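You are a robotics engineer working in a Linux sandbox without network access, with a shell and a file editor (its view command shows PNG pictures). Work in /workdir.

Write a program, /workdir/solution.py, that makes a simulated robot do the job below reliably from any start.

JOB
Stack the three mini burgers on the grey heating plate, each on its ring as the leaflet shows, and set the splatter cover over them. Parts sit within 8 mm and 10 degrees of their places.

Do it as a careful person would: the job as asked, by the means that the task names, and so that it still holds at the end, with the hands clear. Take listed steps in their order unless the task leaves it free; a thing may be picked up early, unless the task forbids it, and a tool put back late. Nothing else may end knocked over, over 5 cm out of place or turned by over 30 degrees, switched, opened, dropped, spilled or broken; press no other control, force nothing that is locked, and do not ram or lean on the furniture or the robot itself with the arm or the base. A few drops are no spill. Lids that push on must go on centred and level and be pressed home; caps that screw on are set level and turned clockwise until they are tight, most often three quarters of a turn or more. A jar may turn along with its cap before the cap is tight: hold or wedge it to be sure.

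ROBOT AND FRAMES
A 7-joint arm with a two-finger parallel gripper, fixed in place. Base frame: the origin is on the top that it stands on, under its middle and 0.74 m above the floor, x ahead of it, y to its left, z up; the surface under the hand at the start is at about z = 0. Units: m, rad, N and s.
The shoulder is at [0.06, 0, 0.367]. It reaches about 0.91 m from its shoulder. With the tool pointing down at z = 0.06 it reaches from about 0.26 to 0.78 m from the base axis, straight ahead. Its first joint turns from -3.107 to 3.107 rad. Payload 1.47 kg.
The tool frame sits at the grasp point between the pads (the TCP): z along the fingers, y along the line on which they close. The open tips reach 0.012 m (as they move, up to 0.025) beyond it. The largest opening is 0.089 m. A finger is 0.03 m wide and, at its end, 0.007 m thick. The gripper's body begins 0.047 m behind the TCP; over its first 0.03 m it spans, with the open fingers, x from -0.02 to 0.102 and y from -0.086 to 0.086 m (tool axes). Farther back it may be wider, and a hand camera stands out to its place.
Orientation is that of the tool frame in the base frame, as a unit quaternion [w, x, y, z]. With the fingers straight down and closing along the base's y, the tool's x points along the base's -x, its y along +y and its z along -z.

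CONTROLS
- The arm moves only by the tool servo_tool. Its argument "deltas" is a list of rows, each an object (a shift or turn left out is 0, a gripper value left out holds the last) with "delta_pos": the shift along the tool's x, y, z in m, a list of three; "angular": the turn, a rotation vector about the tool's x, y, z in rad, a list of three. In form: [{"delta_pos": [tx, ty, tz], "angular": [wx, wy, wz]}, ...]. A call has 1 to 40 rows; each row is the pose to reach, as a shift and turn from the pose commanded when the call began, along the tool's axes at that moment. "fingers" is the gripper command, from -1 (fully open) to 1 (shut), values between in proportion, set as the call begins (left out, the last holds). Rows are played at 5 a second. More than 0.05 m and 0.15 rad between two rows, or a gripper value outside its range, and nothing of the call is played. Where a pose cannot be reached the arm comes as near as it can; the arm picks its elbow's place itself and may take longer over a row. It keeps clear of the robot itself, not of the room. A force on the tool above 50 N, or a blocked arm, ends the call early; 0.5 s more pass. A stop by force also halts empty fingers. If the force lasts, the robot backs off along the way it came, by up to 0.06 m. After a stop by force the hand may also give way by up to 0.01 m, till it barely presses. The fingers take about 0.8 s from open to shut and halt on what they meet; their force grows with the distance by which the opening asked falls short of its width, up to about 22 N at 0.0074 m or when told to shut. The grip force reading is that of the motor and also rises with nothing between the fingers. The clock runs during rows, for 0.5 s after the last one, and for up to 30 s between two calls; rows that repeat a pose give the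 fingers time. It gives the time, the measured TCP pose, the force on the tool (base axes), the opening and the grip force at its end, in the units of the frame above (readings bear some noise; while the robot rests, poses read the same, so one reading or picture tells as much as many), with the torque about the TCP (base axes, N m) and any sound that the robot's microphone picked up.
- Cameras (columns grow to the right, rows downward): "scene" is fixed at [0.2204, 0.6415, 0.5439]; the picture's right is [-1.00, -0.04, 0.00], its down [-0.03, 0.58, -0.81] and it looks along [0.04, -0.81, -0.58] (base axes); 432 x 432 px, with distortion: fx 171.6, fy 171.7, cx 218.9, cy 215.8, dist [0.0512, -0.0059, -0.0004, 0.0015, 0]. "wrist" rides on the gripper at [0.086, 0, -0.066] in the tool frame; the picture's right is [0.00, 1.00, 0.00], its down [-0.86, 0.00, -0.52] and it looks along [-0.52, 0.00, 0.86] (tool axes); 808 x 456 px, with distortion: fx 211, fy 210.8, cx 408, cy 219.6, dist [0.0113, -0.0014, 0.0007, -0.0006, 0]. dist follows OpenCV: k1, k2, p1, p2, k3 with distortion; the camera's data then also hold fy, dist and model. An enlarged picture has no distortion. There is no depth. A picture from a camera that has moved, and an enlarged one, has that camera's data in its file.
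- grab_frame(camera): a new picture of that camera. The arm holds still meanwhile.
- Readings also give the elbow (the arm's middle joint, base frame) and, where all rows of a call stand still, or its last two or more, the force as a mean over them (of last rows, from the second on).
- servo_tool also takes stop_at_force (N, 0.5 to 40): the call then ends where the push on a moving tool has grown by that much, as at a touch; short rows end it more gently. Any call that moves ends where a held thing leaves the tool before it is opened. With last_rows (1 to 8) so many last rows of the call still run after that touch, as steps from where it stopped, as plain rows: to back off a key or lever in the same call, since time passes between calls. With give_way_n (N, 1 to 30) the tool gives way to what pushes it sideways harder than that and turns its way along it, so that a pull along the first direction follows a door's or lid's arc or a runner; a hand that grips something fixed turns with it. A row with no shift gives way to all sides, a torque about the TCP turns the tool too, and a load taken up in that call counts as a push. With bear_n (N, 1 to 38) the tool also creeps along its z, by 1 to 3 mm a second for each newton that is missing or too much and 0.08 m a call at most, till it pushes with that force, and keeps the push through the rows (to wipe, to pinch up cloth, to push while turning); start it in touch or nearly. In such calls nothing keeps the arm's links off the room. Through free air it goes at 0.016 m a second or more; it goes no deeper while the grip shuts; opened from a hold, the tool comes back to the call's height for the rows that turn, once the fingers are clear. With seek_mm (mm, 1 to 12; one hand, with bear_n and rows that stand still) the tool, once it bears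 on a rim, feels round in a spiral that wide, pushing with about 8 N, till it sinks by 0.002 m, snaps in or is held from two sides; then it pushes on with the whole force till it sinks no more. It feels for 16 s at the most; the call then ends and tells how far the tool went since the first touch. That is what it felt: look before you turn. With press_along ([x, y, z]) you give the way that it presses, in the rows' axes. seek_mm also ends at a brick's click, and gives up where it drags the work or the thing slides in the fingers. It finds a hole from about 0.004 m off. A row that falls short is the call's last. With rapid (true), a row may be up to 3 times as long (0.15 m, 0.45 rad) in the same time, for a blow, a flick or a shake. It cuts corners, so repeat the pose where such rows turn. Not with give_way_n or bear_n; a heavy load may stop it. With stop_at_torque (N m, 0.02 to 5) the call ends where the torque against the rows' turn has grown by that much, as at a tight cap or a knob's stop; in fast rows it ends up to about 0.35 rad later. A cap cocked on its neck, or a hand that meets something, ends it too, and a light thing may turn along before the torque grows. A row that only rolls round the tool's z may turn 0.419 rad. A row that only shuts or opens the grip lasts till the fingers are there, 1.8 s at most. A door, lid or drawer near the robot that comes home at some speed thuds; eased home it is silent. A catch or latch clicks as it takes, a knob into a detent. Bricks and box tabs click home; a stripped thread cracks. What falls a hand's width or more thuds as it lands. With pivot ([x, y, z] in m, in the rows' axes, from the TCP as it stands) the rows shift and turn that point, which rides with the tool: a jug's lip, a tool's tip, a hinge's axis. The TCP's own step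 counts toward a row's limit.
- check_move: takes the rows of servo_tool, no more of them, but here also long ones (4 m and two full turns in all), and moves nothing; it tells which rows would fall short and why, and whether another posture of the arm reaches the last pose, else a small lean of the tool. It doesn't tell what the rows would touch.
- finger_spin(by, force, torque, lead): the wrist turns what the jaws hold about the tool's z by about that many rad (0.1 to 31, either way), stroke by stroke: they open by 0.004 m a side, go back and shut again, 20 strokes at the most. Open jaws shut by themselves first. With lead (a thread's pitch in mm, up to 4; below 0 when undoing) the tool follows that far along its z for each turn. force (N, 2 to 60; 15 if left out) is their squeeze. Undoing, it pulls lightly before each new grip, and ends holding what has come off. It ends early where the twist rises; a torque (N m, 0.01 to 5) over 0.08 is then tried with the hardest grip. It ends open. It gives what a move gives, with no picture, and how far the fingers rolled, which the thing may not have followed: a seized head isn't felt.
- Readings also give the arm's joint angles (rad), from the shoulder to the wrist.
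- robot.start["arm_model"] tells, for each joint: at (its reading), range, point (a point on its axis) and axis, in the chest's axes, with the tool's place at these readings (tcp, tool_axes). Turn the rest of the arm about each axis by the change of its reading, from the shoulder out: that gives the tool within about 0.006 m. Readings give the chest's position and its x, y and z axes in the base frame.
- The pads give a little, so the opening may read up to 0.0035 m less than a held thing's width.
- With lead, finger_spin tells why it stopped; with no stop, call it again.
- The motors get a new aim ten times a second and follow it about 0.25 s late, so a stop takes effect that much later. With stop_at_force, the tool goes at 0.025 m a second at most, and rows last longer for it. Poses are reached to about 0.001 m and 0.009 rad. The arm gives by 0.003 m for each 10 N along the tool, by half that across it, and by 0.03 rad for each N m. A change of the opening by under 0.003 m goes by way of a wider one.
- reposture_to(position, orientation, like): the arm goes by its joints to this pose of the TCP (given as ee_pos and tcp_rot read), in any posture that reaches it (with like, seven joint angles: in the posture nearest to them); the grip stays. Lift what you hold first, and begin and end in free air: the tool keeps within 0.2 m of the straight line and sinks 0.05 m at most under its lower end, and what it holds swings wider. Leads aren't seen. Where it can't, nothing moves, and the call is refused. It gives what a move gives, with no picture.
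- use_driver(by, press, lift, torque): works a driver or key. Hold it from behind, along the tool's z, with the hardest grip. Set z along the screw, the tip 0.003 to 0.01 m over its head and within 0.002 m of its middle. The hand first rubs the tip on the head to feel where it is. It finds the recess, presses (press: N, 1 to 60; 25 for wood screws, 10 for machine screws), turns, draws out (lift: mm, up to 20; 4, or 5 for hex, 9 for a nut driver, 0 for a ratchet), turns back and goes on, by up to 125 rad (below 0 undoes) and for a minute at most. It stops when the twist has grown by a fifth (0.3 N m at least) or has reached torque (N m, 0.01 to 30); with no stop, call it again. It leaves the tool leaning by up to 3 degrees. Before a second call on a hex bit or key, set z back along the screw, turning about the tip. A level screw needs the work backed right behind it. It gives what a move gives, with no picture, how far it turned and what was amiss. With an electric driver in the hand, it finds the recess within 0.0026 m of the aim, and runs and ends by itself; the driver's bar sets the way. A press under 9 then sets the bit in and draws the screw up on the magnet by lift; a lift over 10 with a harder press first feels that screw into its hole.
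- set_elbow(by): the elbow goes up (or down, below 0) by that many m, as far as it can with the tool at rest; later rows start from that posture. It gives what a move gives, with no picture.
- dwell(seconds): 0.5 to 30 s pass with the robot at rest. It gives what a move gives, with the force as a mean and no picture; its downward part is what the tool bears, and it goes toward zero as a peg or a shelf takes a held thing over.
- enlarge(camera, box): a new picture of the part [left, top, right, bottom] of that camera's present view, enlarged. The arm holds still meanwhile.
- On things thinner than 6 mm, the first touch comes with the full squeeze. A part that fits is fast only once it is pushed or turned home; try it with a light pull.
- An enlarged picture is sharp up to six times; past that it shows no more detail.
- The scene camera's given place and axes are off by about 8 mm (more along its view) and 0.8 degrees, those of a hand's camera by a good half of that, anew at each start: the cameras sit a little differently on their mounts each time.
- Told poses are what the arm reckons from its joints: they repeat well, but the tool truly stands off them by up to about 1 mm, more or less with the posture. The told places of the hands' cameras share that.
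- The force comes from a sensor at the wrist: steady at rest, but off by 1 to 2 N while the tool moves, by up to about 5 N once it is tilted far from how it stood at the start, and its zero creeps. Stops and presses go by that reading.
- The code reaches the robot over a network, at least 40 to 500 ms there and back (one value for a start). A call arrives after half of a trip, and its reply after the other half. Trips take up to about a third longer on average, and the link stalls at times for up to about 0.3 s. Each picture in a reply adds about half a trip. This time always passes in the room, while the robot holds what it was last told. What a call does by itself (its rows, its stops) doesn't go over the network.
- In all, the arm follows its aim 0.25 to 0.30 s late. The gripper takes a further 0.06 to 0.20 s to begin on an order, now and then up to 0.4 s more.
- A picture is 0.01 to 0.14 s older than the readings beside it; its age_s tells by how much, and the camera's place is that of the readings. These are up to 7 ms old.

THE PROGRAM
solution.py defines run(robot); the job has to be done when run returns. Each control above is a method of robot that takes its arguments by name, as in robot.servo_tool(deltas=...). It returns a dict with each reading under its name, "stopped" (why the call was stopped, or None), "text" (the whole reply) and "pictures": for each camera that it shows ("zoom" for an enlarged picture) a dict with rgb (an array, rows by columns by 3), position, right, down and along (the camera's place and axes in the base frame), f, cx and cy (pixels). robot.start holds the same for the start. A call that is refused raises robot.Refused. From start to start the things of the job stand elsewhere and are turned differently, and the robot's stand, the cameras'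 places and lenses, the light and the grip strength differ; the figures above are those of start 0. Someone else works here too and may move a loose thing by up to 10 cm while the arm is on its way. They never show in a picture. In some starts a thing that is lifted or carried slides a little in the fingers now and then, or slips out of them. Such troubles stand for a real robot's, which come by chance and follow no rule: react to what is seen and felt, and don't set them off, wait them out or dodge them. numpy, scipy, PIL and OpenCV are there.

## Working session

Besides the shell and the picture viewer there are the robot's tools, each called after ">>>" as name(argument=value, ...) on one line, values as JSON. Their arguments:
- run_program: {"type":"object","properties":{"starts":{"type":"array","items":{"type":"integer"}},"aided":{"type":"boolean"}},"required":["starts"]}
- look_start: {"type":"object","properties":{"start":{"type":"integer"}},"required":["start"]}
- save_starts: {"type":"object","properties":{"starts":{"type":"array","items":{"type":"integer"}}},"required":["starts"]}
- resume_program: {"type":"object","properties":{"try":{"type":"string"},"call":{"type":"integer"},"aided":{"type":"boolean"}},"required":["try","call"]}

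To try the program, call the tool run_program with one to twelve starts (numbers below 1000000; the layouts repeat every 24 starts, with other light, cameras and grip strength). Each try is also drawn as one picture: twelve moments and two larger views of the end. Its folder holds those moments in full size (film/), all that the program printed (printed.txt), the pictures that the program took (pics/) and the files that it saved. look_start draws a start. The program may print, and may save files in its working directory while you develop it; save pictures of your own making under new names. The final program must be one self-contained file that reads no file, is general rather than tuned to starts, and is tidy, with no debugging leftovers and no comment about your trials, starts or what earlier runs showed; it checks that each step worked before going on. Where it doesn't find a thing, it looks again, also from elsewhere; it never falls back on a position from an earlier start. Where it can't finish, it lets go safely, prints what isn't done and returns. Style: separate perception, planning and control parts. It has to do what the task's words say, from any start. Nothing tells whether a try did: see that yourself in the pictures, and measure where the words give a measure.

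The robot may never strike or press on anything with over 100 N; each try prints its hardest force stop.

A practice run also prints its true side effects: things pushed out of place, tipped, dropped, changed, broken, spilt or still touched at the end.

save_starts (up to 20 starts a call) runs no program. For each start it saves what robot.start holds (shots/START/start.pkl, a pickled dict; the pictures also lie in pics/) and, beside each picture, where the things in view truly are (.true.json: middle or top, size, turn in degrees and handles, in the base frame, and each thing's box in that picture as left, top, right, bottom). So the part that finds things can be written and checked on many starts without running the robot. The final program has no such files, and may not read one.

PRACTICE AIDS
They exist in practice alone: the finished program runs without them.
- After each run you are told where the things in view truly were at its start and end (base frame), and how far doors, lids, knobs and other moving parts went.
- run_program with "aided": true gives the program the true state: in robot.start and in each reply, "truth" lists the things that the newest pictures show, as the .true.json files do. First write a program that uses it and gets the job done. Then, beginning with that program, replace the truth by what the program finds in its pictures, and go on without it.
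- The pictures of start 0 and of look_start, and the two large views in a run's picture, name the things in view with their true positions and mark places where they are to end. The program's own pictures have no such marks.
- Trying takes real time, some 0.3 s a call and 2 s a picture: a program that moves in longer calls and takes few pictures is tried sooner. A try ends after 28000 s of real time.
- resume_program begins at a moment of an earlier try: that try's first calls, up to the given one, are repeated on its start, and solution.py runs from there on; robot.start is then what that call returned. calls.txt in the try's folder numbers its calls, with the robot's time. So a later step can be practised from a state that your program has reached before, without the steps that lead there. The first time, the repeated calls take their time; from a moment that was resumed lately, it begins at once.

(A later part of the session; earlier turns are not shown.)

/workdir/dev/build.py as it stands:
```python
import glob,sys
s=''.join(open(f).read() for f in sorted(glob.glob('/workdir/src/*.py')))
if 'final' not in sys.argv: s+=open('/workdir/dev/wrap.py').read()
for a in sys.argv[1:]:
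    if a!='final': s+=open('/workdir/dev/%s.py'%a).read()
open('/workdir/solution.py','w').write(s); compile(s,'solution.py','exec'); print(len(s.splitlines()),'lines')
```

View /workdir/dev/a.png

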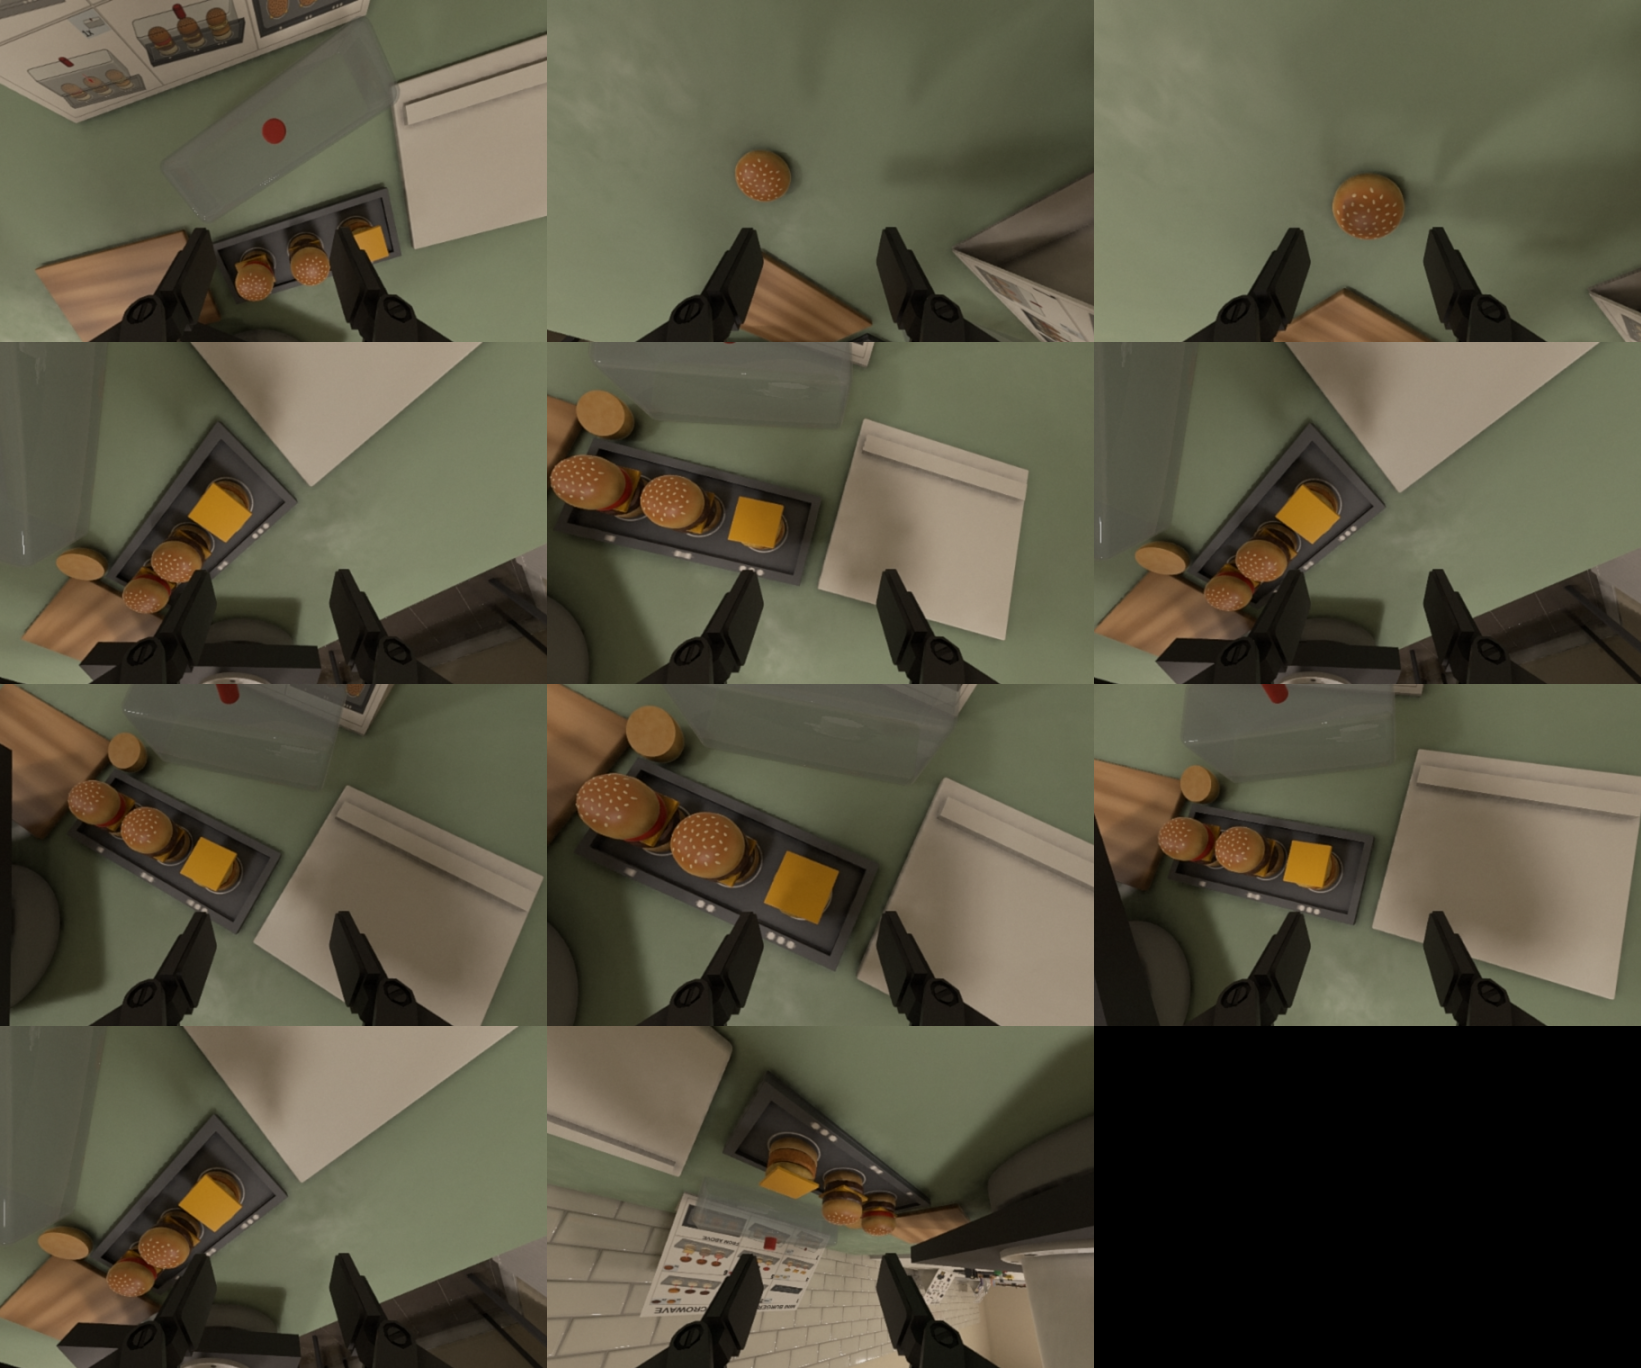

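```bash
cd /workdir && cat dev/wrap.py; cat src/c_view.py src/e_search.py src/h_control.py
```

```text
# ---- dev logging ----
import pickle as _pk, time as _tm, traceback as _tb
_LOG=[]; _STATE={'t':0,'truth':None}
_NM={'mini bun base':BASE,'mini bun top':TOP,'mini patty':PATTY,'chicken fillet':CHICKEN,'onion ring':ONION,'tomato slice':TOMATO,'cheddar square':CHEDDAR,'heating plate':PLATE,'splatter cover':COVER}
_f=open('dev.txt','w')
def _say(*a): print('%6.1f'%_STATE['t'],*a,file=_f,flush=True)
_print=print
def print(*a,**k):
    if 'file' not in k: _say('PRINT',*a)
    _print(*a,**k)
class _Proxy:
    def __init__(s,r): s.r=r; s.start=r.start; s.Refused=r.Refused; _LOG.append(('start',{},_strip(r.start)))
    def __getattr__(s,n):
        def f(**k):
            try: rep=getattr(s.r,n)(**k)
            except s.r.Refused as e: _LOG.append((n,k,str(e))); _say('REFUSED',n,e); raise
            _LOG.append((n,k,_strip(rep))); _STATE['t']=rep.get('time_s',_STATE['t']); _STATE['n']=len(_LOG)-1
            if rep.get('truth'): _STATE['truth']=rep['truth']
            if rep.get('stopped') or rep.get('sound'): _say('#%d STOP'%(len(_LOG)-1),n,rep.get('stopped'),rep.get('sound'),rep.get('wrist_force'))
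            return rep
        return f
def _strip(rep):
    d=dict(rep); d['pictures']={k:dict(p,rgb=cv2.imencode('.png',np.asarray(p['rgb']),[16,1])[1]) for k,p in (rep.get('pictures') or {}).items()}; return d
def _err(kind,pose):
    T=[t for t in _STATE['truth'] or [] if _NM.get(t['name']) is (kind.upright or kind)]
    c=transform(pose,(0,0,kind.height/2)); s='at %s tilt %.0f'%(c.round(4),np.degrees(tilt_of(pose)))
    if T:
        t=min(T,key=lambda t:np.linalg.norm(c-t['centre'])); s+=' ERR %s true tilt %s'%(((c-t['centre'])*1000).round(1),t['tilt'])
        if kind.square or kind in (COVER,PLATE): s+=' yawerr %.1f'%np.degrees(wrap(yaw_of(pose)-np.radians(t['yaw']),np.pi/2))
    return s
_fo=fit_outline
def fit_outline(*a,**k):
    f=_fo(*a,**k); _STATE.setdefault('fits',[]).append(f); return f
def _sup(pose):
    F=_STATE.pop('fits',[]); m=[f for f in F if pose is not None and np.allclose(f.pose,pose,atol=1e-6)]
    return ('sup %.2f sight %.2f'%(m[-1].support,m[-1].sight)) if m else 'sups %s'%[round(f.support,2) for f in F[-5:]]
def _hook(name,after):
    o=getattr(Job,name)
    def g(self,*a,**k):
        _STATE.pop('fits',None)
        try: r=o(self,*a,**k)
        except Trouble: _say('#%s'%_STATE.get('n'),name,'raised',_sup(None)); raise
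        after(self,r,*a,**k); return r
    setattr(Job,name,g)
_hook('find',lambda s,r,t,v: _say('#%d find'%_STATE['n'],t.kind.name,len(v),r,_err(t.kind,t.pose),_sup(t.pose if r else None)))
_hook('look_at_load',lambda s,r: _say('#%d held'%_STATE['n'],(s.load.pose[:3,3]*1000).round(1),'w',s.arm.opening,'g',s.arm.reading['grip_force'],_err(s.load.thing.kind,s.arm.tool@s.load.pose),_sup(s.arm.tool@s.load.pose)))
_hook('next_move',lambda s,r: _say('MOVE',r[0].kind.name,r[0].pose[:3,3].round(3),'->',r[1][:3,3].round(4)))
_hook('approach',lambda s,r,t,g: _say('grip twist %.2f lean %.2f'%(twist_of(r),np.arcsin((inverse(t.pose)@r)[2,0])),'in hand',((inverse(r)@t.pose)[:3,3]*1000).round(1)))
_og=Arm.squeeze
def _g(s,o):
    _og(s,o); _say('squeeze %.4f'%o,s.opening,s.reading['grip_force'])
Arm.squeeze=_g
_of=Arm.feel_to
def _ft(s,g):
    r=_of(s,g)
    if r: _say('short %.4f'%r)
    return r
Arm.feel_to=_ft
_hook('let_go',lambda s,r: _say('let go twist %.2f'%twist_of(s.arm.tool),s.arm.joints.round(2),s.arm.reading['wrist_force']))
_hook('adopt',lambda s,r,t: r and _say('adopted',t.kind.name))
_hm=has_moved
def has_moved(scene,goal,view,load):
    _STATE.pop('fits',None); r=_hm(scene,goal,view,load); F=_STATE.pop('fits',[])
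    if F:
        b=min([scene.plate]+[s[-1] for s in scene.stacks if s],key=lambda t:difference(t.pose,F[-1].pose)[0])
        _say('place',r,b.kind.name,((F[-1].pose-b.pose)[:2,3]*1000).round(1),'turn %.3f sup %.2f sight %.2f'%(difference(F[-1].pose,b.pose)[1],F[-1].support,F[-1].sight))
    return r
_hook('survey',lambda s,r: _say('SURVEY',len(s.scene.loose),'plate',_err(PLATE,s.scene.plate.pose),'mount',s.arm.camera.mount[:3,3].round(4),turn_of(s.arm.camera.mount).round(4)))
def _dump(s,r):
    _STATE['ns']=_STATE.get('ns',0)+1
    _pk.dump([(t.kind.name,t.pose) for t in s.scene.things()]+[('table',s.scene.table)],open('scene%d.pkl'%_STATE['ns'],'wb'))
_hook('survey',_dump)
_run=run
def run(robot):
    try: _run(_Proxy(robot))
    except Exception: _say(_tb.format_exc()); raise
    finally: _say('cpu',_tm.process_time()); _pk.dump(_LOG,open('replay.pkl','wb'))
_hook('turn_over',lambda s,r,b: _say('#%d TURNED'%_STATE['n'],b.pose[:3,3].round(3)))


# =============================================================================
# Perception: colours and views
# =============================================================================

# A tone is (log red/green, log green/blue, log green), each less that of the table's green.
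# A colour has one or more shades. A shade has a weight, a mean tone, three spreads and three
# drifts: of the first hue with the brightness, and of the second with brightness and first hue.
SHADES = (
    ("table", 1.65, 0.003, -0.012, -0.01, 0.013, 0.025, 0.15, -0.01, -0.09, -0.33),
    ("table", 0.35, 0.021, 0.063, -0.41, 0.016, 0.033, 0.22, -0.03, -0.16, 0.19),
    ("veiled table", 1.00, 0.035, -0.076, -0.13, 0.018, 0.028, 0.11, -0.03, -0.06, -0.54),
    ("grey", 1.50, 0.099, -0.182, -0.48, 0.015, 0.025, 0.23, -0.02, -0.06, 0.09),
    ("white", 1.32, 0.131, -0.118, 0.32, 0.012, 0.022, 0.13, -0.02, -0.05, 0.03),
    ("white", 0.18, 0.151, -0.071, -0.02, 0.015, 0.028, 0.20, -0.05, -0.06, 0.79),
    ("wood", 0.64, 0.298, 0.042, -0.03, 0.024, 0.033, 0.17, -0.05, 0.01, 1.39),
    ("wood", 0.86, 0.348, 0.169, -0.17, 0.022, 0.038, 0.20, -0.08, -0.05, 1.44),
    ("crumb", 0.47, 0.189, 0.064, 0.39, 0.015, 0.021, 0.10, -0.04, -0.02, 0.29),
    ("crumb", 0.50, 0.219, 0.093, 0.15, 0.013, 0.024, 0.15, -0.03, -0.08, 0.37),
    ("crumb", 0.05, 0.267, 0.240, -0.58, 0.021, 0.037, 0.24, -0.11, -0.09, 0.95),
    ("crust", 0.30, 0.351, 0.352, 0.01, 0.017, 0.037, 0.14, -0.05, -0.13, 1.79),
    ("crust", 0.23, 0.445, 0.227, -0.14, 0.034, 0.055, 0.16, -0.13, -0.05, 1.73),
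    ("crust", 0.34, 0.494, 0.403, -0.31, 0.035, 0.056, 0.16, -0.10, -0.07, 1.33),
    ("crust", 0.24, 0.428, 0.448, -0.39, 0.046, 0.048, 0.21, -0.08, -0.15, 0.55),
    ("crust", 0.19, 0.366, 0.477, -0.61, 0.051, 0.055, 0.28, -0.05, -0.17, 0.87),
    ("breading", 0.67, 0.537, 0.535, -0.18, 0.021, 0.047, 0.13, -0.05, -0.12, 1.31),
    ("breading", 0.33, 0.579, 0.723, -0.78, 0.041, 0.104, 0.26, -0.07, -0.15, 2.09),
    ("beef", 0.38, 0.303, -0.074, -0.48, 0.038, 0.030, 0.18, -0.16, -0.07, 0.52),
    ("beef", 0.56, 0.417, 0.092, -0.86, 0.037, 0.041, 0.22, -0.06, -0.11, 0.78),
    ("beef", 0.06, 0.313, 0.186, -1.24, 0.081, 0.063, 0.46, -0.23, -0.18, 0.14),
    ("batter", 0.68, 0.299, 0.423, 0.07, 0.017, 0.042, 0.15, -0.03, -0.10, 1.65),
    ("batter", 0.32, 0.316, 0.518, -0.18, 0.022, 0.054, 0.18, -0.04, -0.14, 2.04),
    ("cheese", 0.67, 0.413, 1.190, 0.03, 0.017, 0.106, 0.13, -0.02, 0.08, 2.75),
    ("cheese", 0.33, 0.400, 0.805, -0.07, 0.030, 0.131, 0.22, -0.08, -0.13, 5.17),
    ("tomato", 0.08, 0.660, -0.065, -0.26, 0.084, 0.033, 0.41, -0.53, -0.01, 0.32),
    ("tomato", 0.61, 0.965, 0.245, -0.59, 0.068, 0.066, 0.16, -0.28, -0.11, 0.91),
    ("tomato", 0.23, 1.042, 0.220, -0.79, 0.112, 0.081, 0.20, -0.49, 0.08, 0.36),
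    ("tomato", 0.08, 1.166, 0.236, -1.38, 0.171, 0.079, 0.25, -0.23, -0.18, 0.22),
    ("red", 0.10, 0.756, 0.039, -0.83, 0.110, 0.039, 0.38, -0.72, -0.16, 0.04),
    ("red", 0.90, 1.055, 0.027, -0.99, 0.070, 0.041, 0.22, -0.25, -0.24, 0.06),
    ("black", 1.00, 0.145, -0.006, -1.41, 0.036, 0.052, 0.28, -0.04, -0.05, -0.11),
)
SHADE_DATA = np.array([row[1:] for row in SHADES], np.float32)
COLOURS = list(dict.fromkeys(row[0] for row in SHADES))
SHADE_COLOURS = np.array([[row[0] == colour for colour in COLOURS] for row in SHADES], np.float32)


def raw_tones(rgb):
    red, green, blue = np.moveaxis(np.log(rgb + 4), -1, 0)
    return np.stack([red - green, green - blue, green], -1)


def colour_shares(tones):
    """How likely each of the COLOURS is for each tone."""
    weight, mean, spread, drift = np.split(SHADE_DATA.T, [1, 4, 7])
    first, second, light = (tones[..., axis, None] - mean[axis] for axis in range(3))
    distance = ((light / spread[2]) ** 2 + ((first - drift[0] * light) / spread[0]) ** 2
                + ((second - drift[1] * light - drift[2] * first) / spread[1]) ** 2)
    odds = ((1 + distance / 6) ** -4.5 * (weight[0] / spread.prod(0))) @ SHADE_COLOURS
    return odds / (odds.sum(-1, keepdims=True) + 0.02)


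def share_of(shares, *colours):
    return shares[..., [COLOURS.index(colour) for colour in colours]].sum(-1)


class Camera:
    """What is learnt about the hand camera: its true mount and its picture of the table's green."""

    def __init__(self):
        self.mount, self.calibrated = np.eye(4), False
        self.table_tone = np.zeros(3, np.float32)

    def balance(self, views):
        tones = raw_tones(np.vstack([view.rgb[::4, ::4].reshape(-1, 3) for view in views]))
        green = (tones[:, 0] - 0.45 * tones[:, 1] < -0.085) & (tones[:, 2] > 3.7)
        if green.sum() < 500:
            raise Trouble("the table does not show in the pictures")
        self.table_tone = np.median(tones[green], axis=0)


class View:
    """One picture of the hand camera, undistorted, with the hand's state at that moment."""

    def __init__(self, camera, picture, tool, opening):
        self.camera, self.tool, self.opening = camera, tool, opening
        self.focus = np.array([picture["f"], picture.get("fy", picture["f"])])
        self.middle = np.array([picture["cx"], picture["cy"]]) - 0.5
        axes = np.c_[picture["right"], picture["down"], picture["along"]]
        self.told = make_pose(picture["position"], turn_of(axes))
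        lens = np.r_[np.c_[np.diag(self.focus), self.middle], [(0, 0, 1)]]
        distortion = np.array(picture.get("dist", [0.0] * 5), float)
        rgb = np.asarray(picture["rgb"], np.float32)
        self.rgb = cv2.GaussianBlur(cv2.undistort(rgb, lens, distortion), (0, 0), 0.7)
        self.frame = cv2.undistort(np.ones_like(rgb[..., 0]), lens, distortion)

    @property
    def pose(self):
        return self.told @ self.camera.mount

    def project(self, points):
        """The pixels of points and their depths. What lies behind the camera lands far outside."""
        local = transform(inverse(self.pose), points)
        depth = np.maximum(local[..., 2], 1e-3)
        return local[..., :2] / depth[..., None] * self.focus + self.middle, depth

    def colours_at(self, pixels):
        return sample(self.rgb, pixels)

    def tones_of(self, colours):
        return raw_tones(colours) - self.camera.table_tone

    def shares_of(self, colours):
        return colour_shares(self.tones_of(colours))

    def part_ahead(self, corners):
        """The corners of that part of a convex body which lies ahead of the camera."""
        depth = transform(inverse(self.pose), corners)[:, 2:] - 0.02
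        ahead = depth[:, 0] > 0
        parts = depth[ahead, None] / (depth[ahead, None] - depth[~ahead])
        cuts = corners[ahead, None] + parts * (corners[~ahead] - corners[ahead, None])
        return np.vstack([corners[ahead], cuts.reshape(-1, 3)])

    def shows(self, pixels, fingers=True, screens=()):
        """Which pixels lie in the picture and are hidden neither by the hand nor by the screens."""
        hidden = [transform(self.tool, lattice((0.0, 0.034), (-0.055, 0.055), (PALM, PALM - 0.02)))]
        if fingers:
            hidden += [transform(self.tool, piece) for piece in finger_pieces(self.opening)]
        mask = self.frame.copy()
        for points in filter(len, map(self.part_ahead, hidden + list(screens))):
            corners = np.clip(self.project(points)[0], -1e4, 1e4).astype(np.int32)
            cv2.fillConvexPoly(mask, cv2.convexHull(corners), 0)
        return sample(cv2.erode(mask, np.ones((7, 7)), borderValue=0), pixels) > 0.99


def sample(image, pixels):
    """The image's values at these pixels, which come as a table of rows."""
    return cv2.remap(image, np.clip(pixels, -9, 9999).astype(np.float32), None, cv2.INTER_LINEAR)


def finger_pieces(opening):
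    """The corners of the fingers' convex pieces in the tool frame."""
    sections = finger_sections(opening)
    return [np.vstack([lattice((-0.016, 0.016), (side * inner, side * outer), [z])
                       for z, inner, outer in pair])
            for side in (-1, 1) for pair in zip(sections, sections[1:])]


# =============================================================================
# Perception: finding things
# =============================================================================

CELL = 0.004
CELLS = np.stack(np.meshgrid(np.arange(-0.3, 1.0, CELL), np.arange(-0.96, 0.96, CELL), [0.0],
                             indexing="ij"), -1)[:, :, 0]
FLAT = (0.01, 0.01, 0.0003, 0.002, 0.002, 0.1)      # the spread of a thing that stands level


class Chart:
    """The shades on a level plane, as the views show them together."""

    def __init__(self, views, z, screens=()):
        points = CELLS + (0, 0, z)
        total = np.zeros(points.shape[:2] + (len(COLOURS),), np.float32)
        weight = np.full(points.shape[:2], 1e-3, np.float32)
        for view in views:
            pixels = view.project(points)[0]
            shown = view.shows(pixels, screens=screens)
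            rays = view.pose[:3, 3] - points[shown]
            trust = (rays[:, 2] / np.linalg.norm(rays, axis=1)) ** 4 / (rays ** 2).sum(1)
            total[shown] += view.shares_of(view.colours_at(pixels)[shown]) * trust[:, None]
            weight[shown] += trust
        self.shares = total / weight[..., None]

    def share(self, *colours):
        return share_of(self.shares, *colours)

    def table(self):
        """The cells on the table: those within the hull of its green."""
        green = cv2.erode((self.share("table") > 0.5).astype(np.uint8), np.ones((7, 7)))
        cells = np.zeros_like(green)
        if green.any():
            cv2.fillConvexPoly(cells, cv2.convexHull(cv2.findNonZero(green)), 1)
        return cells > 0


def stencil(size, yaw=0.0):
    """The (x, y) of a square of cells about a middle, in axes turned by yaw."""
    steps = np.arange(-int(size / CELL), int(size / CELL) + 1) * CELL
    grid = lattice(steps, steps, [0]).reshape(len(steps), len(steps), 3)
    return transform(level_pose(0, 0, 0, -yaw), grid)[..., :2]


def response(shares, inner, outer):
    """For each cell, by how much the shares under the inner stencil exceed the outer one's."""
    kernel = inner / inner.sum() - outer / outer.sum()
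    return cv2.filter2D(shares.astype(np.float32), -1, kernel.astype(np.float32),
                        borderType=cv2.BORDER_CONSTANT)


def best_match(shares, allowed, yaws, pattern):
    """The pose and the score of the best match of a pattern, which makes stencils for a yaw."""
    best = (-1.0, None)
    for yaw in yaws:
        scores = np.where(allowed, response(shares, *pattern(yaw)), -1)
        cell = np.unravel_index(scores.argmax(), scores.shape)
        if scores[cell] > best[0]:
            best = (scores[cell], level_pose(*CELLS[cell], yaw))
    return best[::-1]


def find_slab(chart, kind, allowed):
    """The rough pose of a flat rectangular thing, or None."""
    def pattern(yaw):
        distance = plan_distance(stencil(0.21, yaw), *kind.boxes[0][3:5])
        return distance < 0, (distance > 0.004) & (distance < 0.024)

    pose, score = best_match(chart.share(kind.colour) * allowed, allowed,
                             np.radians(np.arange(0, 180, 3)), pattern)
    return pose if score > 0.3 else None


def find_leaflet(chart, allowed):
    """The rough pose of the leaflet, from the straight foot at which the table's green ends."""
    def pattern(yaw):
        x, y = np.moveaxis(stencil(0.26, yaw), -1, 0)
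        paper = (np.abs(x) < LEAFLET.width / 2) & (y > 0) & (y < 0.05)
        return paper, ~paper & (np.abs(x) < LEAFLET.width / 2 + 0.04) & (y > -0.025) & (y < 0.05)

    paper = chart.share("white", "crumb", "grey") * allowed
    pose, score = best_match(paper, allowed, np.radians(np.arange(-180, 1, 3)), pattern)
    return pose if score > 0.2 else None


def find_cover(views, allowed, screens):
    """The rough pose of the clear cover: its red knob, then the turn of the veil about it."""
    distance = np.linalg.norm(stencil(0.04), axis=-1)
    spot = distance < 0.012, (distance > 0.026) & (distance < 0.036)
    red = Chart(views, KNOB_FOOT + 0.015, screens).share(KNOB.colour)
    knob, score = best_match(red, allowed, [0], lambda _: spot)
    if score < 0.3:
        return None
    knob = fit_outline(views, KNOB, shifted(knob, (0, 0, KNOB_FOOT)), FLAT, screens=screens).pose

    def pattern(yaw):
        distance = plan_distance(stencil(0.18, yaw), *COVER.boxes[0][3:5])
        return distance < 0, (distance > 0.004) & (distance < 0.03)

    at_knob = np.abs(CELLS - knob[:3, 3])[..., :2].max(-1) <= CELL / 2
    veil = Chart(views, KNOB_FOOT / 2, screens).share(COVER.colour)
    match, _ = best_match(veil, at_knob, np.radians(np.arange(0, 180, 2)), pattern)
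    return level_pose(*knob[:2, 3], 0, yaw_of(match))


def find_parts(chart, allowed):
    """Where the chart shows parts, best first, as (score, kind, rough pose)."""
    distance = np.linalg.norm(stencil(0.05), axis=-1)
    around = (distance > 0.036) & (distance < 0.046)
    peaks = []
    for kind in PARTS:
        inner = (distance < 0.024) & (distance > (0.014 if kind is ONION else -1))
        scores = np.where(allowed, response(chart.share(kind.colour), inner, around), 0)
        tops = (scores > 0.2) & (scores == cv2.dilate(scores, np.ones((9, 9))))
        peaks += [(float(scores[tuple(cell)]), kind, level_pose(*CELLS[tuple(cell)]))
                  for cell in np.argwhere(tops)]
    found = []
    for peak in sorted(peaks, key=lambda peak: -peak[0]):
        if all(ground_distance(peak[2], other[2]) > 0.035 for other in found):
            found.append(peak)
    return found


# =============================================================================
# Control
# =============================================================================

TOUCH_FORCE = 3.5
EASING = 0.0018         # the way back that takes the push of a touch off
HOLDING_FORCE = 0.45    # empty fingers read less, even the softest part more


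class Arm:
    """The robot's controls in terms of poses, with its latest readings."""

    def __init__(self, robot):
        self.robot, self.reading = robot, robot.start
        self.camera = Camera()

    @property
    def tool(self):
        w, x, y, z = self.reading["tcp_rot"]
        return make_pose(self.reading["ee_pos"], Rotation.from_quat([x, y, z, w]).as_rotvec())

    @property
    def joints(self):
        return np.array(self.reading["joint angles"])

    @property
    def opening(self):
        return self.reading["width"]

    def call(self, control, **arguments):
        try:
            reply = getattr(self.robot, control)(**arguments)
        except self.robot.Refused as refusal:
            raise Refusal(f"{control} was refused: {refusal}") from None
        if "ee_pos" in reply:
            self.reading = reply
            blocked = self.stopped_by("blocked") and not self.stopped_by("near the robot's body")
            if blocked or self.stopped_by("passed its limit"):
                raise Bump("the arm has run into something")
        return reply

    def look(self):
        picture = self.call("grab_frame", camera="wrist")["pictures"]["wrist"]
        return View(self.camera, picture, self.tool, self.opening)

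    def is_at(self, pose, tolerance=0.003):
        shift, turn = difference(self.tool, pose)
        return shift < tolerance and turn < 10 * tolerance

    def follow(self, goal, parts, **extras):
        """Moves the tool along a straight line, in rows that end at these parts of the way."""
        change = inverse(self.tool) @ goal
        rows = [{"delta_pos": (change[:3, 3] * part).tolist(),
                 "angular": (turn_of(change) * part).tolist()} for part in parts]
        self.call("servo_tool", deltas=rows, **extras)

    def slide(self, goal):
        """Moves the tool straight through free air. Tells whether it got there."""
        shift, turn = difference(self.tool, goal)
        count = int(min(39, max(shift / 0.025, turn / 0.1))) + 1
        self.follow(goal, np.arange(1, count + 1) / count)
        return self.is_at(goal)

    def feel_to(self, goal):
        """Moves straight and slowly till a touch, and eases off. Tells how far it stayed short."""
        start = self.tool
        way = max(difference(start, goal)[0], 0.001)
        left = np.r_[np.arange(0.0, 0.004, 0.001), 0.004, 0.006, np.arange(0.009, 0.12, 0.004)]
        self.follow(goal, 1 - left[left < way][::-1] / way, stop_at_force=TOUCH_FORCE)
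        short = difference(self.tool, goal)[0]
        if not self.reading["stopped"] and short < 0.002:
            return 0.0
        if not self.load_stirred():
            self.slide(shifted(self.tool, (start - goal)[:3, 3] / way * EASING))
        return short

    def swing(self, tool, joints):
        """Moves by the joints to a pose. Tells whether the arm took the order."""
        x, y, z, w = Rotation.from_matrix(tool[:3, :3]).as_quat().tolist()
        try:
            self.call("reposture_to", position=tool[:3, 3].tolist(), orientation=[w, x, y, z],
                      like=joints.tolist())
        except Refusal:
            return False
        return True

    def set_fingers(self, opening):
        command = np.clip(1 - 2 * opening / WIDEST_OPENING, -1, 1)
        self.call("servo_tool", deltas=[{}], fingers=float(command))

    def squeeze(self, opening):
        """Shuts the fingers on a thing and waits till they have come to rest."""
        self.set_fingers(opening)
        for _ in range(5):
            before = self.opening
            self.call("dwell", seconds=0.5)
            if abs(self.opening - before) < 0.0007 and self.opening < opening + 0.014:
                return

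    def holds(self):
        """Whether the fingers press on something. A weak reading is taken again, as it is noisy."""
        for _ in range(5):
            if self.reading["grip_force"] > HOLDING_FORCE:
                return True
            self.call("dwell", seconds=0.5)
        return False

    def stopped_by(self, words):
        return words in (self.reading["stopped"] or "")

    def load_stirred(self):
        """Whether the last move ended early because a held thing seemed to leave the fingers."""
        return self.stopped_by("left the tool")
```

```bash
cd /workdir && cat src/g_plan.py | sed -n 130,406p; cat dev/exp_upturn.py; cat dev/ed.py
```

```text
        frames = np.stack([down, np.cross(along, down), along], -1)[valid]
        hand, q4, q7 = hand[valid], q4[valid], q7[valid]
        if not valid.any():
            return np.empty((0, 7))
        arm = frames @ turns(1, -span_angle[valid])
        q3 = wrap(np.arctan2(arm[:, 2, 1], -arm[:, 2, 0]), np.pi)
        q1, q2 = roll_and_bend(arm @ turns(2, -q3))
        q5, q6 = roll_and_bend((arm @ turns(1, q4)).transpose(0, 2, 1) @ hand)
        joints = np.c_[q1, q2, q3, q4, q5, q6, q7]
        least, most = self.limits.T
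        return joints[np.all((joints > least + 0.08) & (joints < most - 0.08), axis=1)]

    def solve(self, tool, like=None, loyalty=0.15):
        """The easiest joint angles that reach a pose, not far from those given, or None."""
        postures = self.postures(tool)
        cost = strain_of(postures)
        if like is not None:
            cost += loyalty * np.abs(postures - like).sum(1)
        return postures[cost.argmin()] if len(postures) else None

    def choices(self, tool, like):
        """The easy postures for a pose that differ in the roll of the wrist, the easiest first."""
        postures, chosen = self.postures(tool), []
        cost = strain_of(postures) + 0.03 * np.abs(postures - like).sum(1)
        for index in cost.argsort():
            differs = all(abs(postures[index, 4] - other[4]) > 2 for other in chosen)
            if differs and cost[index] < cost.min() + 1:
                chosen.append(postures[index])
        return chosen


def strain_of(joints):
    """Dislike of an elbow swung aside, a rolled wrist, and a folded or stretched arm."""
    _, q2, q3, q4, q5, _, _ = np.abs(joints).T
    return (q3 * (0.2 + 2 * q2) + 0.1 * q5 + 3 * np.maximum(0, q5 - 2.65)
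            + 5 * np.maximum(0, q4 - 2.97) + 2 * np.maximum(0, 0.9 - q4))


def is_like(joints, other):
    """Whether the arm gets from one posture to the other without a swing of its elbow or wrist."""
    first, second = (np.array([q2 * np.cos(q3), q2 * np.sin(q3), q4, q5, q6, q7 / 1.5])
                     for _, q2, q3, q4, q5, q6, q7 in (joints, other))
    return np.abs(first - second).max() < 0.8


@dataclass
class Load:
    """A thing in the hand, and its pose in the tool frame."""
    thing: Thing
    pose: np.ndarray


class Planner:
    """Chooses grips, ways to set down, viewpoints and routes that keep clear of the scene."""

    def __init__(self, kinematics, scene):
        self.kinematics, self.scene = kinematics, scene
        self.shunned = []

    def shun(self, tool, dislike=1.0):
        """Takes note of a tool pose at which something has gone wrong."""
        self.shunned.append((tool, dislike))

    def room(self, tool, opening, load=None, but=None):
        """The clearance of the hand, with its load, at a pose."""
        points = hand_points(round(opening, 3))
        if load is not None:
            points = np.vstack([points, transform(load.pose, body_points(load.thing.kind))])
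        return self.scene.clearance(transform(tool, points), load.thing if load else but)

    def arm_room(self, joints):
        """The clearance of the forearm and the wrist."""
        points = self.kinematics.chain(joints)[1]
        balls = np.vstack([np.linspace(*points[3:5], 5), np.linspace(*points[5:7], 3)])
        return self.scene.clearance(balls, radii=0.06)

    def strain(self, *tools):
        """How awkward it is to pass through these poses in one posture; endless if it cannot be."""
        worst, last = 0.0, None
        for tool in tools:
            joints = self.kinematics.solve(tool, last)
            if joints is None or self.arm_room(joints) < 0 \
                    or last is not None and not is_like(joints, last):
                return np.inf
            failures = sum(dislike for other, dislike in self.shunned
                           if np.less(difference(tool, other), (0.02, 0.2)).all())
            worst, last = max(worst, strain_of(joints) + failures), joints
        return worst

    def cheapest(self, options, thing, place, lift, leave, later=lambda key: 0.0):
        """The best of some (cost, tool pose, key) options for holding a thing at a place.

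        The fingers must be able to open and shut there. The hand, full or empty, must be able
        to come and go as leave tells. A pose may be lifted a little to clear what lies under the
        fingertips. later tells by an option's key what it will cost afterwards.
        Returns the cost and the pose.
        """
        shut, wide = thing.kind.width, thing.kind.width + SPARE_OPENING
        least = min(LEAST_ROOM, thing.kind.height / 8)
        stops = (COVER_HOVER, HOVER, 0.0) if thing.kind is COVER else (HOVER, 0.0)
        best = (np.inf, None)
        for cost, lowest, key in sorted(options, key=lambda option: option[0]):
            if cost >= best[0]:
                break
            cost += later(key)
            height = 0.0
            while height <= lift and cost < best[0]:
                tool = shifted(lowest, place[:3, 2] * height)
                lack = least - min(self.room(tool, opening, but=thing) for opening in (shut, wide))
                if lack < 0:
                    break
                height += max(lack + 0.0001, 0.0007)
            else:
                continue
            load = Load(thing, inverse(tool) @ place)
            room = min(self.room(leave(tool, way), wide, load if way > 0.02 else None, thing)
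                       for way in (0.005, 0.015, 0.03, HOVER, 0.07, 0.09))
            cost += 100 * height + 100 * max(0, 0.006 - room)
            if room > least and cost < best[0]:
                cost += self.strain(*(leave(tool, way) for way in stops))
                if cost < best[0]:
                    best = (cost, tool)
        return best

    def grip(self, thing, goal=None, near=None):
        """The tool pose for gripping a thing so that it can be set down on a goal, or None."""
        kind = thing.kind
        gap, lift = TIP_GAP, min(0.004, kind.height - TIP_GAP - 0.004)
        if kind is COVER:
            gap += KNOB_FOOT
        elif kind is CHEDDAR:
            gap, lift = -TIP_GAP, TIP_GAP + 0.002
        elif kind is UPTURNED_TOP:
            gap, lift = 0.008, 0.008

        @lru_cache(maxsize=None)
        def later(key):
            if goal is None:
                return 0.0
            return self.set_down(Load(thing, inverse(grip_pose(kind, gap, *key))), goal)[0]

        for step, leans, short in GRIP_GRIDS:
            options = []
            yaws = np.radians(np.arange(0, 360, 90 if kind.square else step))
            for yaw, lean in itertools.product(yaws, leans):
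                tool = thing.pose @ grip_pose(kind, gap, yaw, lean, short)
                cost = abs(lean) * (1.2 if lean > 0 else 1.6) + posture_cost(tool, near)
                if kind is COVER:
                    cost += abs(np.cos(yaw))
                options.append((cost, tool, (yaw if kind is COVER else 0.0, lean, short)))
            tool = self.cheapest(options, thing, thing.pose, lift, backed, later)[1]
            if tool is not None:
                return tool
        return None

    def steep_grip(self, bun):
        """A grip on the rim of an upturned bun, with the camera as low as it goes, or None."""
        kind, options = bun.kind, []
        pad = make_pose((0, 0, 0.009 - tip_reach(kind.width)))
        for yaw, lean in itertools.product(np.radians(np.arange(0, 360, 15)), STEEP_LEANS[kind]):
            tool = bun.pose @ (hand_down((0, 0, kind.pivot), yaw, lean) @ pad if kind.pivot
                               else grip_pose(kind, LEAST_ROOM, yaw, lean, 0.0))
            options.append((2 + 2 * lean + posture_cost(tool, None), tool, None))
        return self.cheapest(options, bun, bun.pose, 0.003, backed)[1]

    def tipping_pose(self, bun):
        """A pose just over bare table with the hand level and the camera up, or None."""
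        for place in self.parking_places(bun):
            tools = [hand_down(place[:3, 3] + (0, 0, 0.05), yaw, LEVEL_LEAN)
                     for yaw in np.radians(np.arange(0, 360, 15))]
            options = [(posture_cost(tool, None), tool, None) for tool in tools]
            tool = self.cheapest(options, bun, place, 0.012, raised)[1]
            if tool is not None:
                return tool
        return None

    def set_down(self, load, goal, near=None):
        """The cost and the tool pose for setting a load on a goal, turned as its shape allows."""
        thing = load.thing
        step = 180 if thing.kind is COVER else 90 if thing.kind.square else 15
        tools = [turned(goal, yaw) @ inverse(load.pose)
                 for yaw in np.radians(np.arange(0, 360, step))]
        options = [(posture_cost(tool, near), tool, None) for tool in tools]
        return self.cheapest(options, thing, goal, 0.006, raised)

    def viewpoint(self, tool, opening):
        """A pose above a grip, and aside if it can be, that shows the thing at another angle."""
        aside = [tool[:3, 1] * 0.06, tool[:3, 1] * -0.06, tool[:3, 0] * -0.05, np.zeros(3)]
        poses = [shifted(backed(tool, height), shift * (1, 1, 0))
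                 for height in (LOOK_HEIGHT, LOOK_HEIGHT + 0.05, HOVER) for shift in aside]
        for pose in poses:
            if self.room(pose, opening) > 0.02 and self.strain(pose) < 0.5:
                return pose
        return backed(tool, HOVER)

    def parking_places(self, thing):
        """The nearest places on bare table where a thing is out of the way and easy to grip."""
        inland = cv2.distanceTransform(self.scene.table.astype(np.uint8), cv2.DIST_L2, 5) * CELL
        cells = CELLS[::4, ::4][inland[::4, ::4] > max(0.12, thing.kind.extent)]
        radius = np.linalg.norm(cells[:, :2] - SHOULDER, axis=1)
        cells = cells[(radius > 0.25) & (radius < 0.62) & (cells[:, 0] > 0)]
        _, _, _, length, width, height, _ = thing.kind.boxes[0]
        turn = level_pose(0, 0, 0, yaw_of(thing.pose))
        spine = transform(turn, lattice(np.linspace(-0.5, 0.5, 5) * (length - width), [0], [0.002]))
        room = np.min([other.distance(cells[:, None] + spine).min(1) - width / 2
                       - 0.05 * (max(height, other.kind.height) > 0.05)
                       for other in self.scene.things(but=thing)], axis=0)
        cost = np.linalg.norm(cells - thing.pose[:3, 3], axis=1) + 20 * np.maximum(0, 0.032 - room)
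        return [shifted(turn, cells[index]) for index in cost.argsort()[:40:8] if room[index] > 0]

    def line_is_clear(self, start, goal, opening, load):
        """Whether a straight way is no tighter than its ends, or wide enough anyway."""
        count = int(np.linalg.norm(goal[:3, 3] - start[:3, 3]) / 0.015) + 3
        rooms = [self.room(between(start, goal, part), opening, load)
                 for part in np.linspace(0, 1, count)]
        return min(rooms) > min(0.015, rooms[0], rooms[-1]) - 0.002

    def way_out(self, tool, opening, load):
        """A pose a little nearer to the open air that the hand can slide to."""
        outward = tool[:2, 3] - SHOULDER
        aside = unit(outward) * np.clip(0.4 - np.linalg.norm(outward), -0.06, 0.06)
        up = np.clip(0.35 - tool[2, 3], 0, 0.06)
        least = min(0.02, self.room(tool, opening, load))
        for pose in (shifted(tool, shift) for shift in ((*aside, up), (0, 0, up), (*aside, 0))):
            if self.room(pose, opening, load) >= least \
                    and self.line_is_clear(tool, pose, opening, load):
                return pose
        return tool

    def least_room(self, start, goal, opening, load):
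        """The clearance that a sweep has to keep: a safe one, or nearly that at its ends."""
        return min(0.02, self.room(start, opening, load), self.room(goal, opening, load)) - 0.003

    def sweep_is_clear(self, start, goal, opening, load, least):
        for joints in np.linspace(start, goal, int(np.abs(goal - start).max() / 0.07) + 3):
            if self.room(self.kinematics.chain(joints)[0], opening, load) < least \
                    or self.arm_room(joints) < min(0.0, self.arm_room(start) - 0.002):
                return False
        return True

    def route(self, joints, goal, opening, load):
        """The lowest clear route to a pose as a list of joint angles, or None."""
        solve, start = self.kinematics.solve, self.kinematics.chain(joints)[0]
        least = self.least_room(start, goal, opening, load)
        bearing = (bearing_of(start) + bearing_of(goal)) / 2
        twist = (twist_of(start) + twist_of(goal)) / 2
        ends = self.kinematics.choices(goal, joints)
        for end, z, upright in itertools.product(ends, ROUTE_HEIGHTS, (True, False)):
            first, last = (None if z < pose[2, 3] + 0.01 else
                           solve(raised(pose, z - pose[2, 3]) if upright
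                                 else backed(pose, (pose[2, 3] - z) / pose[2, 2]), like, 1.0)
                           for pose, like in ((start, joints), (goal, end)))
            halfway = (joints + end) / 2
            for radius in (None, 0.4, 0.3) if z else (None,):
                middle = radius and solve(hand_out(bearing, radius, z, 0, twist), halfway)
                route = [via for via in (first, middle, last, end) if via is not None]
                if all(self.sweep_is_clear(a, b, opening, load, least)
                       for a, b in zip([joints] + route, route)):
                    return route
        return None


def grip_pose(kind, gap, yaw, lean, short):
    """The tool's pose in a thing's frame for a grip with the lowest point of the tips at gap."""
    # A leaning finger meets the thing near the lower corner of its tip.
    along = min(FINGER_WIDTH / 2, 0.003 / max(1e-6, abs(np.sin(lean))))
    contact = (np.sign(lean) * (along - FINGER_WIDTH / 2), 0, tip_reach(kind.width))
    spot = (-np.sign(lean) * short, 0, gap + along * abs(np.sin(lean)))
    return level_pose(0, 0, 0, yaw) @ hand_down(spot, 0.0, lean) @ make_pose(np.negative(contact))


def posture_cost(tool, near):
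    """Dislike of a twisted or sideways tipped hand, and of leaving a pose already taken."""
    cost = 0.06 * twist_of(tool) ** 2 + 1.5 * abs(tool[2, 1])
    if near is not None:
        cost += 0.8 * np.linalg.norm(turn_of(inverse(near) @ tool))
    return cost

# ---- experiment: upturn buns, then do the job ----
_work0=Job.work
def _upturn(self,kind):
    arm,scene,pl=self.arm,self.scene,self.planner
    for bun in [t for t in scene.loose if t.kind is kind and tilt_of(t.pose)<0.02]:
        def plan():
            opts=[]
            for yaw,lean in itertools.product(np.radians(np.arange(0,360,15)),(-0.75,-0.675,-0.6,-0.5)):
                tool=bun.pose@grip_pose(kind,0.001,yaw,lean,0.0); opts.append((3+3*lean+posture_cost(tool,None),tool,None))
            return pl.cheapest(opts,bun,bun.pose,0.002,backed)[1]
        if plan() is None: continue
        self.approach(bun,None); grip=plan(); tip=pl.tipping_pose(bun)
        if grip is None or tip is None: continue
        _say('UPTURN',kind.name,'lean %.2f'%np.arcsin(grip[2,0]))
        self.pick(bun,grip); self.go(raised(tip,HOVER)); self.feel_down(tip); self.let_go(); arm.set_fingers(WIDEST_OPENING); arm.slide(raised(arm.tool,0.08))
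        return
def _tilts(): _say('TILTS',[(t['name'][-4:],t['tilt'],t['centre']) for t in _STATE['truth'] if 'bun' in t['name'] and t['tilt']>20])
_hook('survey',lambda s,r: _tilts()); _hook('turn_over',lambda s,r,b: _tilts())
def _work(self):
    self.survey()
    seed=int(abs(self.scene.plate.pose[0,3])*1e4)
    for kind in (TOP,(TOP,BASE)[seed%2]):
        try: _upturn(self,kind); self.survey()
        except Trouble as e:
            _say('TROUBLE in upturn',e); self.unload()
            with suppress(Trouble): self.survey()
    self.survey=lambda first=[1],s=self.survey: first.pop() if first else s()
    _work0(self)
Job.work=_work
def sub(f,*pairs):
    p='/workdir/src/%s.py'%f; s=open(p).read()
    for a,b in zip(pairs[::2],pairs[1::2]):
        assert s.count(a)==1,(f,a,s.count(a)); s=s.replace(a,b)
    open(p,'w').write(s)
def cut(f,a,b,new):
    """replace from start of a up to start of b"""
    p='/workdir/src/%s.py'%f; s=open(p).read(); i=s.index(a); j=s.index(b,i+1) if b else len(s)
    open(p,'w').write(s[:i]+new+s[j:])
```

```bash
cd /workdir && python dev/build.py
```

```text
2227 lines
```

>>> run_program(starts=[443], aided=true)

```text
start 443: the program ran to its end; ended at 595 s after 407 calls; force stops 0; side effects: none; picture: runs/044_start443/film.png
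truly, at the start (base frame, m): heating plate middle [0.291, 0.065, 0.007], turned -43.0 degrees; mini bun base middle [0.165, 0.224, 0.018], turned 130.0 degrees; mini patty middle [0.339, -0.009, 0.012], turned 44.0 degrees; cheddar square middle [0.687, -0.102, 0.02], turned -45.0 degrees; tomato slice middle [0.783, 0.01, 0.005], turned 85.0 degrees; mini bun top middle [0.287, 0.354, 0.012], turned 9.0 degrees; mini bun base middle [0.005, 0.249, 0.018], turned 5.0 degrees; mini patty middle [0.676, -0.261, 0.006], turned -104.0 degrees; cheddar square middle [0.625, -0.04, 0.02], turned -45.0 degrees; mini patty middle [0.282, 0.068, 0.012], turned -61.0 degrees; mini bun top middle [0.07, 0.569, 0.012], turned -154.0 degrees; mini bun base middle [-0.045, 0.46, 0.008], turned -4.0 degrees; chicken fillet middle [0.287, -0.112, 0.008], turned 54.0 degrees; onion ring middle [0.45, -0.298, 0.006], turned 112.0 degrees; cheddar square middle [0.563, 0.023, 0.02], turned -45.0 degrees; mini bun top middle [0.214, 0.434, 0.012], turned 110.0 degrees
truly, at the end (base frame, m): heating plate middle [0.291, 0.065, 0.007], turned -43.0 degrees; mini bun base middle [0.229, 0.123, 0.014], turned 73.0 degrees; mini patty middle [0.228, 0.123, 0.028], turned 45.0 degrees; cheddar square middle [0.356, 0.008, 0.051], turned 49.0 degrees; tomato slice middle [0.228, 0.123, 0.042], turned 54.0 degrees; mini bun top middle [0.228, 0.125, 0.059], turned -53.0 degrees; mini bun base middle [0.293, 0.065, 0.014], turned -68.0 degrees; mini patty middle [0.292, 0.064, 0.044], turned -117.0 degrees; cheddar square middle [0.229, 0.125, 0.036], turned 44.0 degrees; mini patty middle [0.292, 0.065, 0.028], turned -73.0 degrees; mini bun top middle [0.355, 0.005, 0.065], turned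 103.0 degrees; mini bun base middle [0.354, 0.007, 0.014], turned -105.0 degrees; chicken fillet middle [0.356, 0.007, 0.029], turned 86.0 degrees; cheddar square middle [0.291, 0.063, 0.036], turned 50.0 degrees; mini bun top middle [0.292, 0.064, 0.062], turned 66.0 degrees; splatter cover middle [0.292, 0.061, 0.057], turned -43.0 degrees
Trouble: the bun top is not in the hand.
Done: the three burgers are stacked and covered.
```

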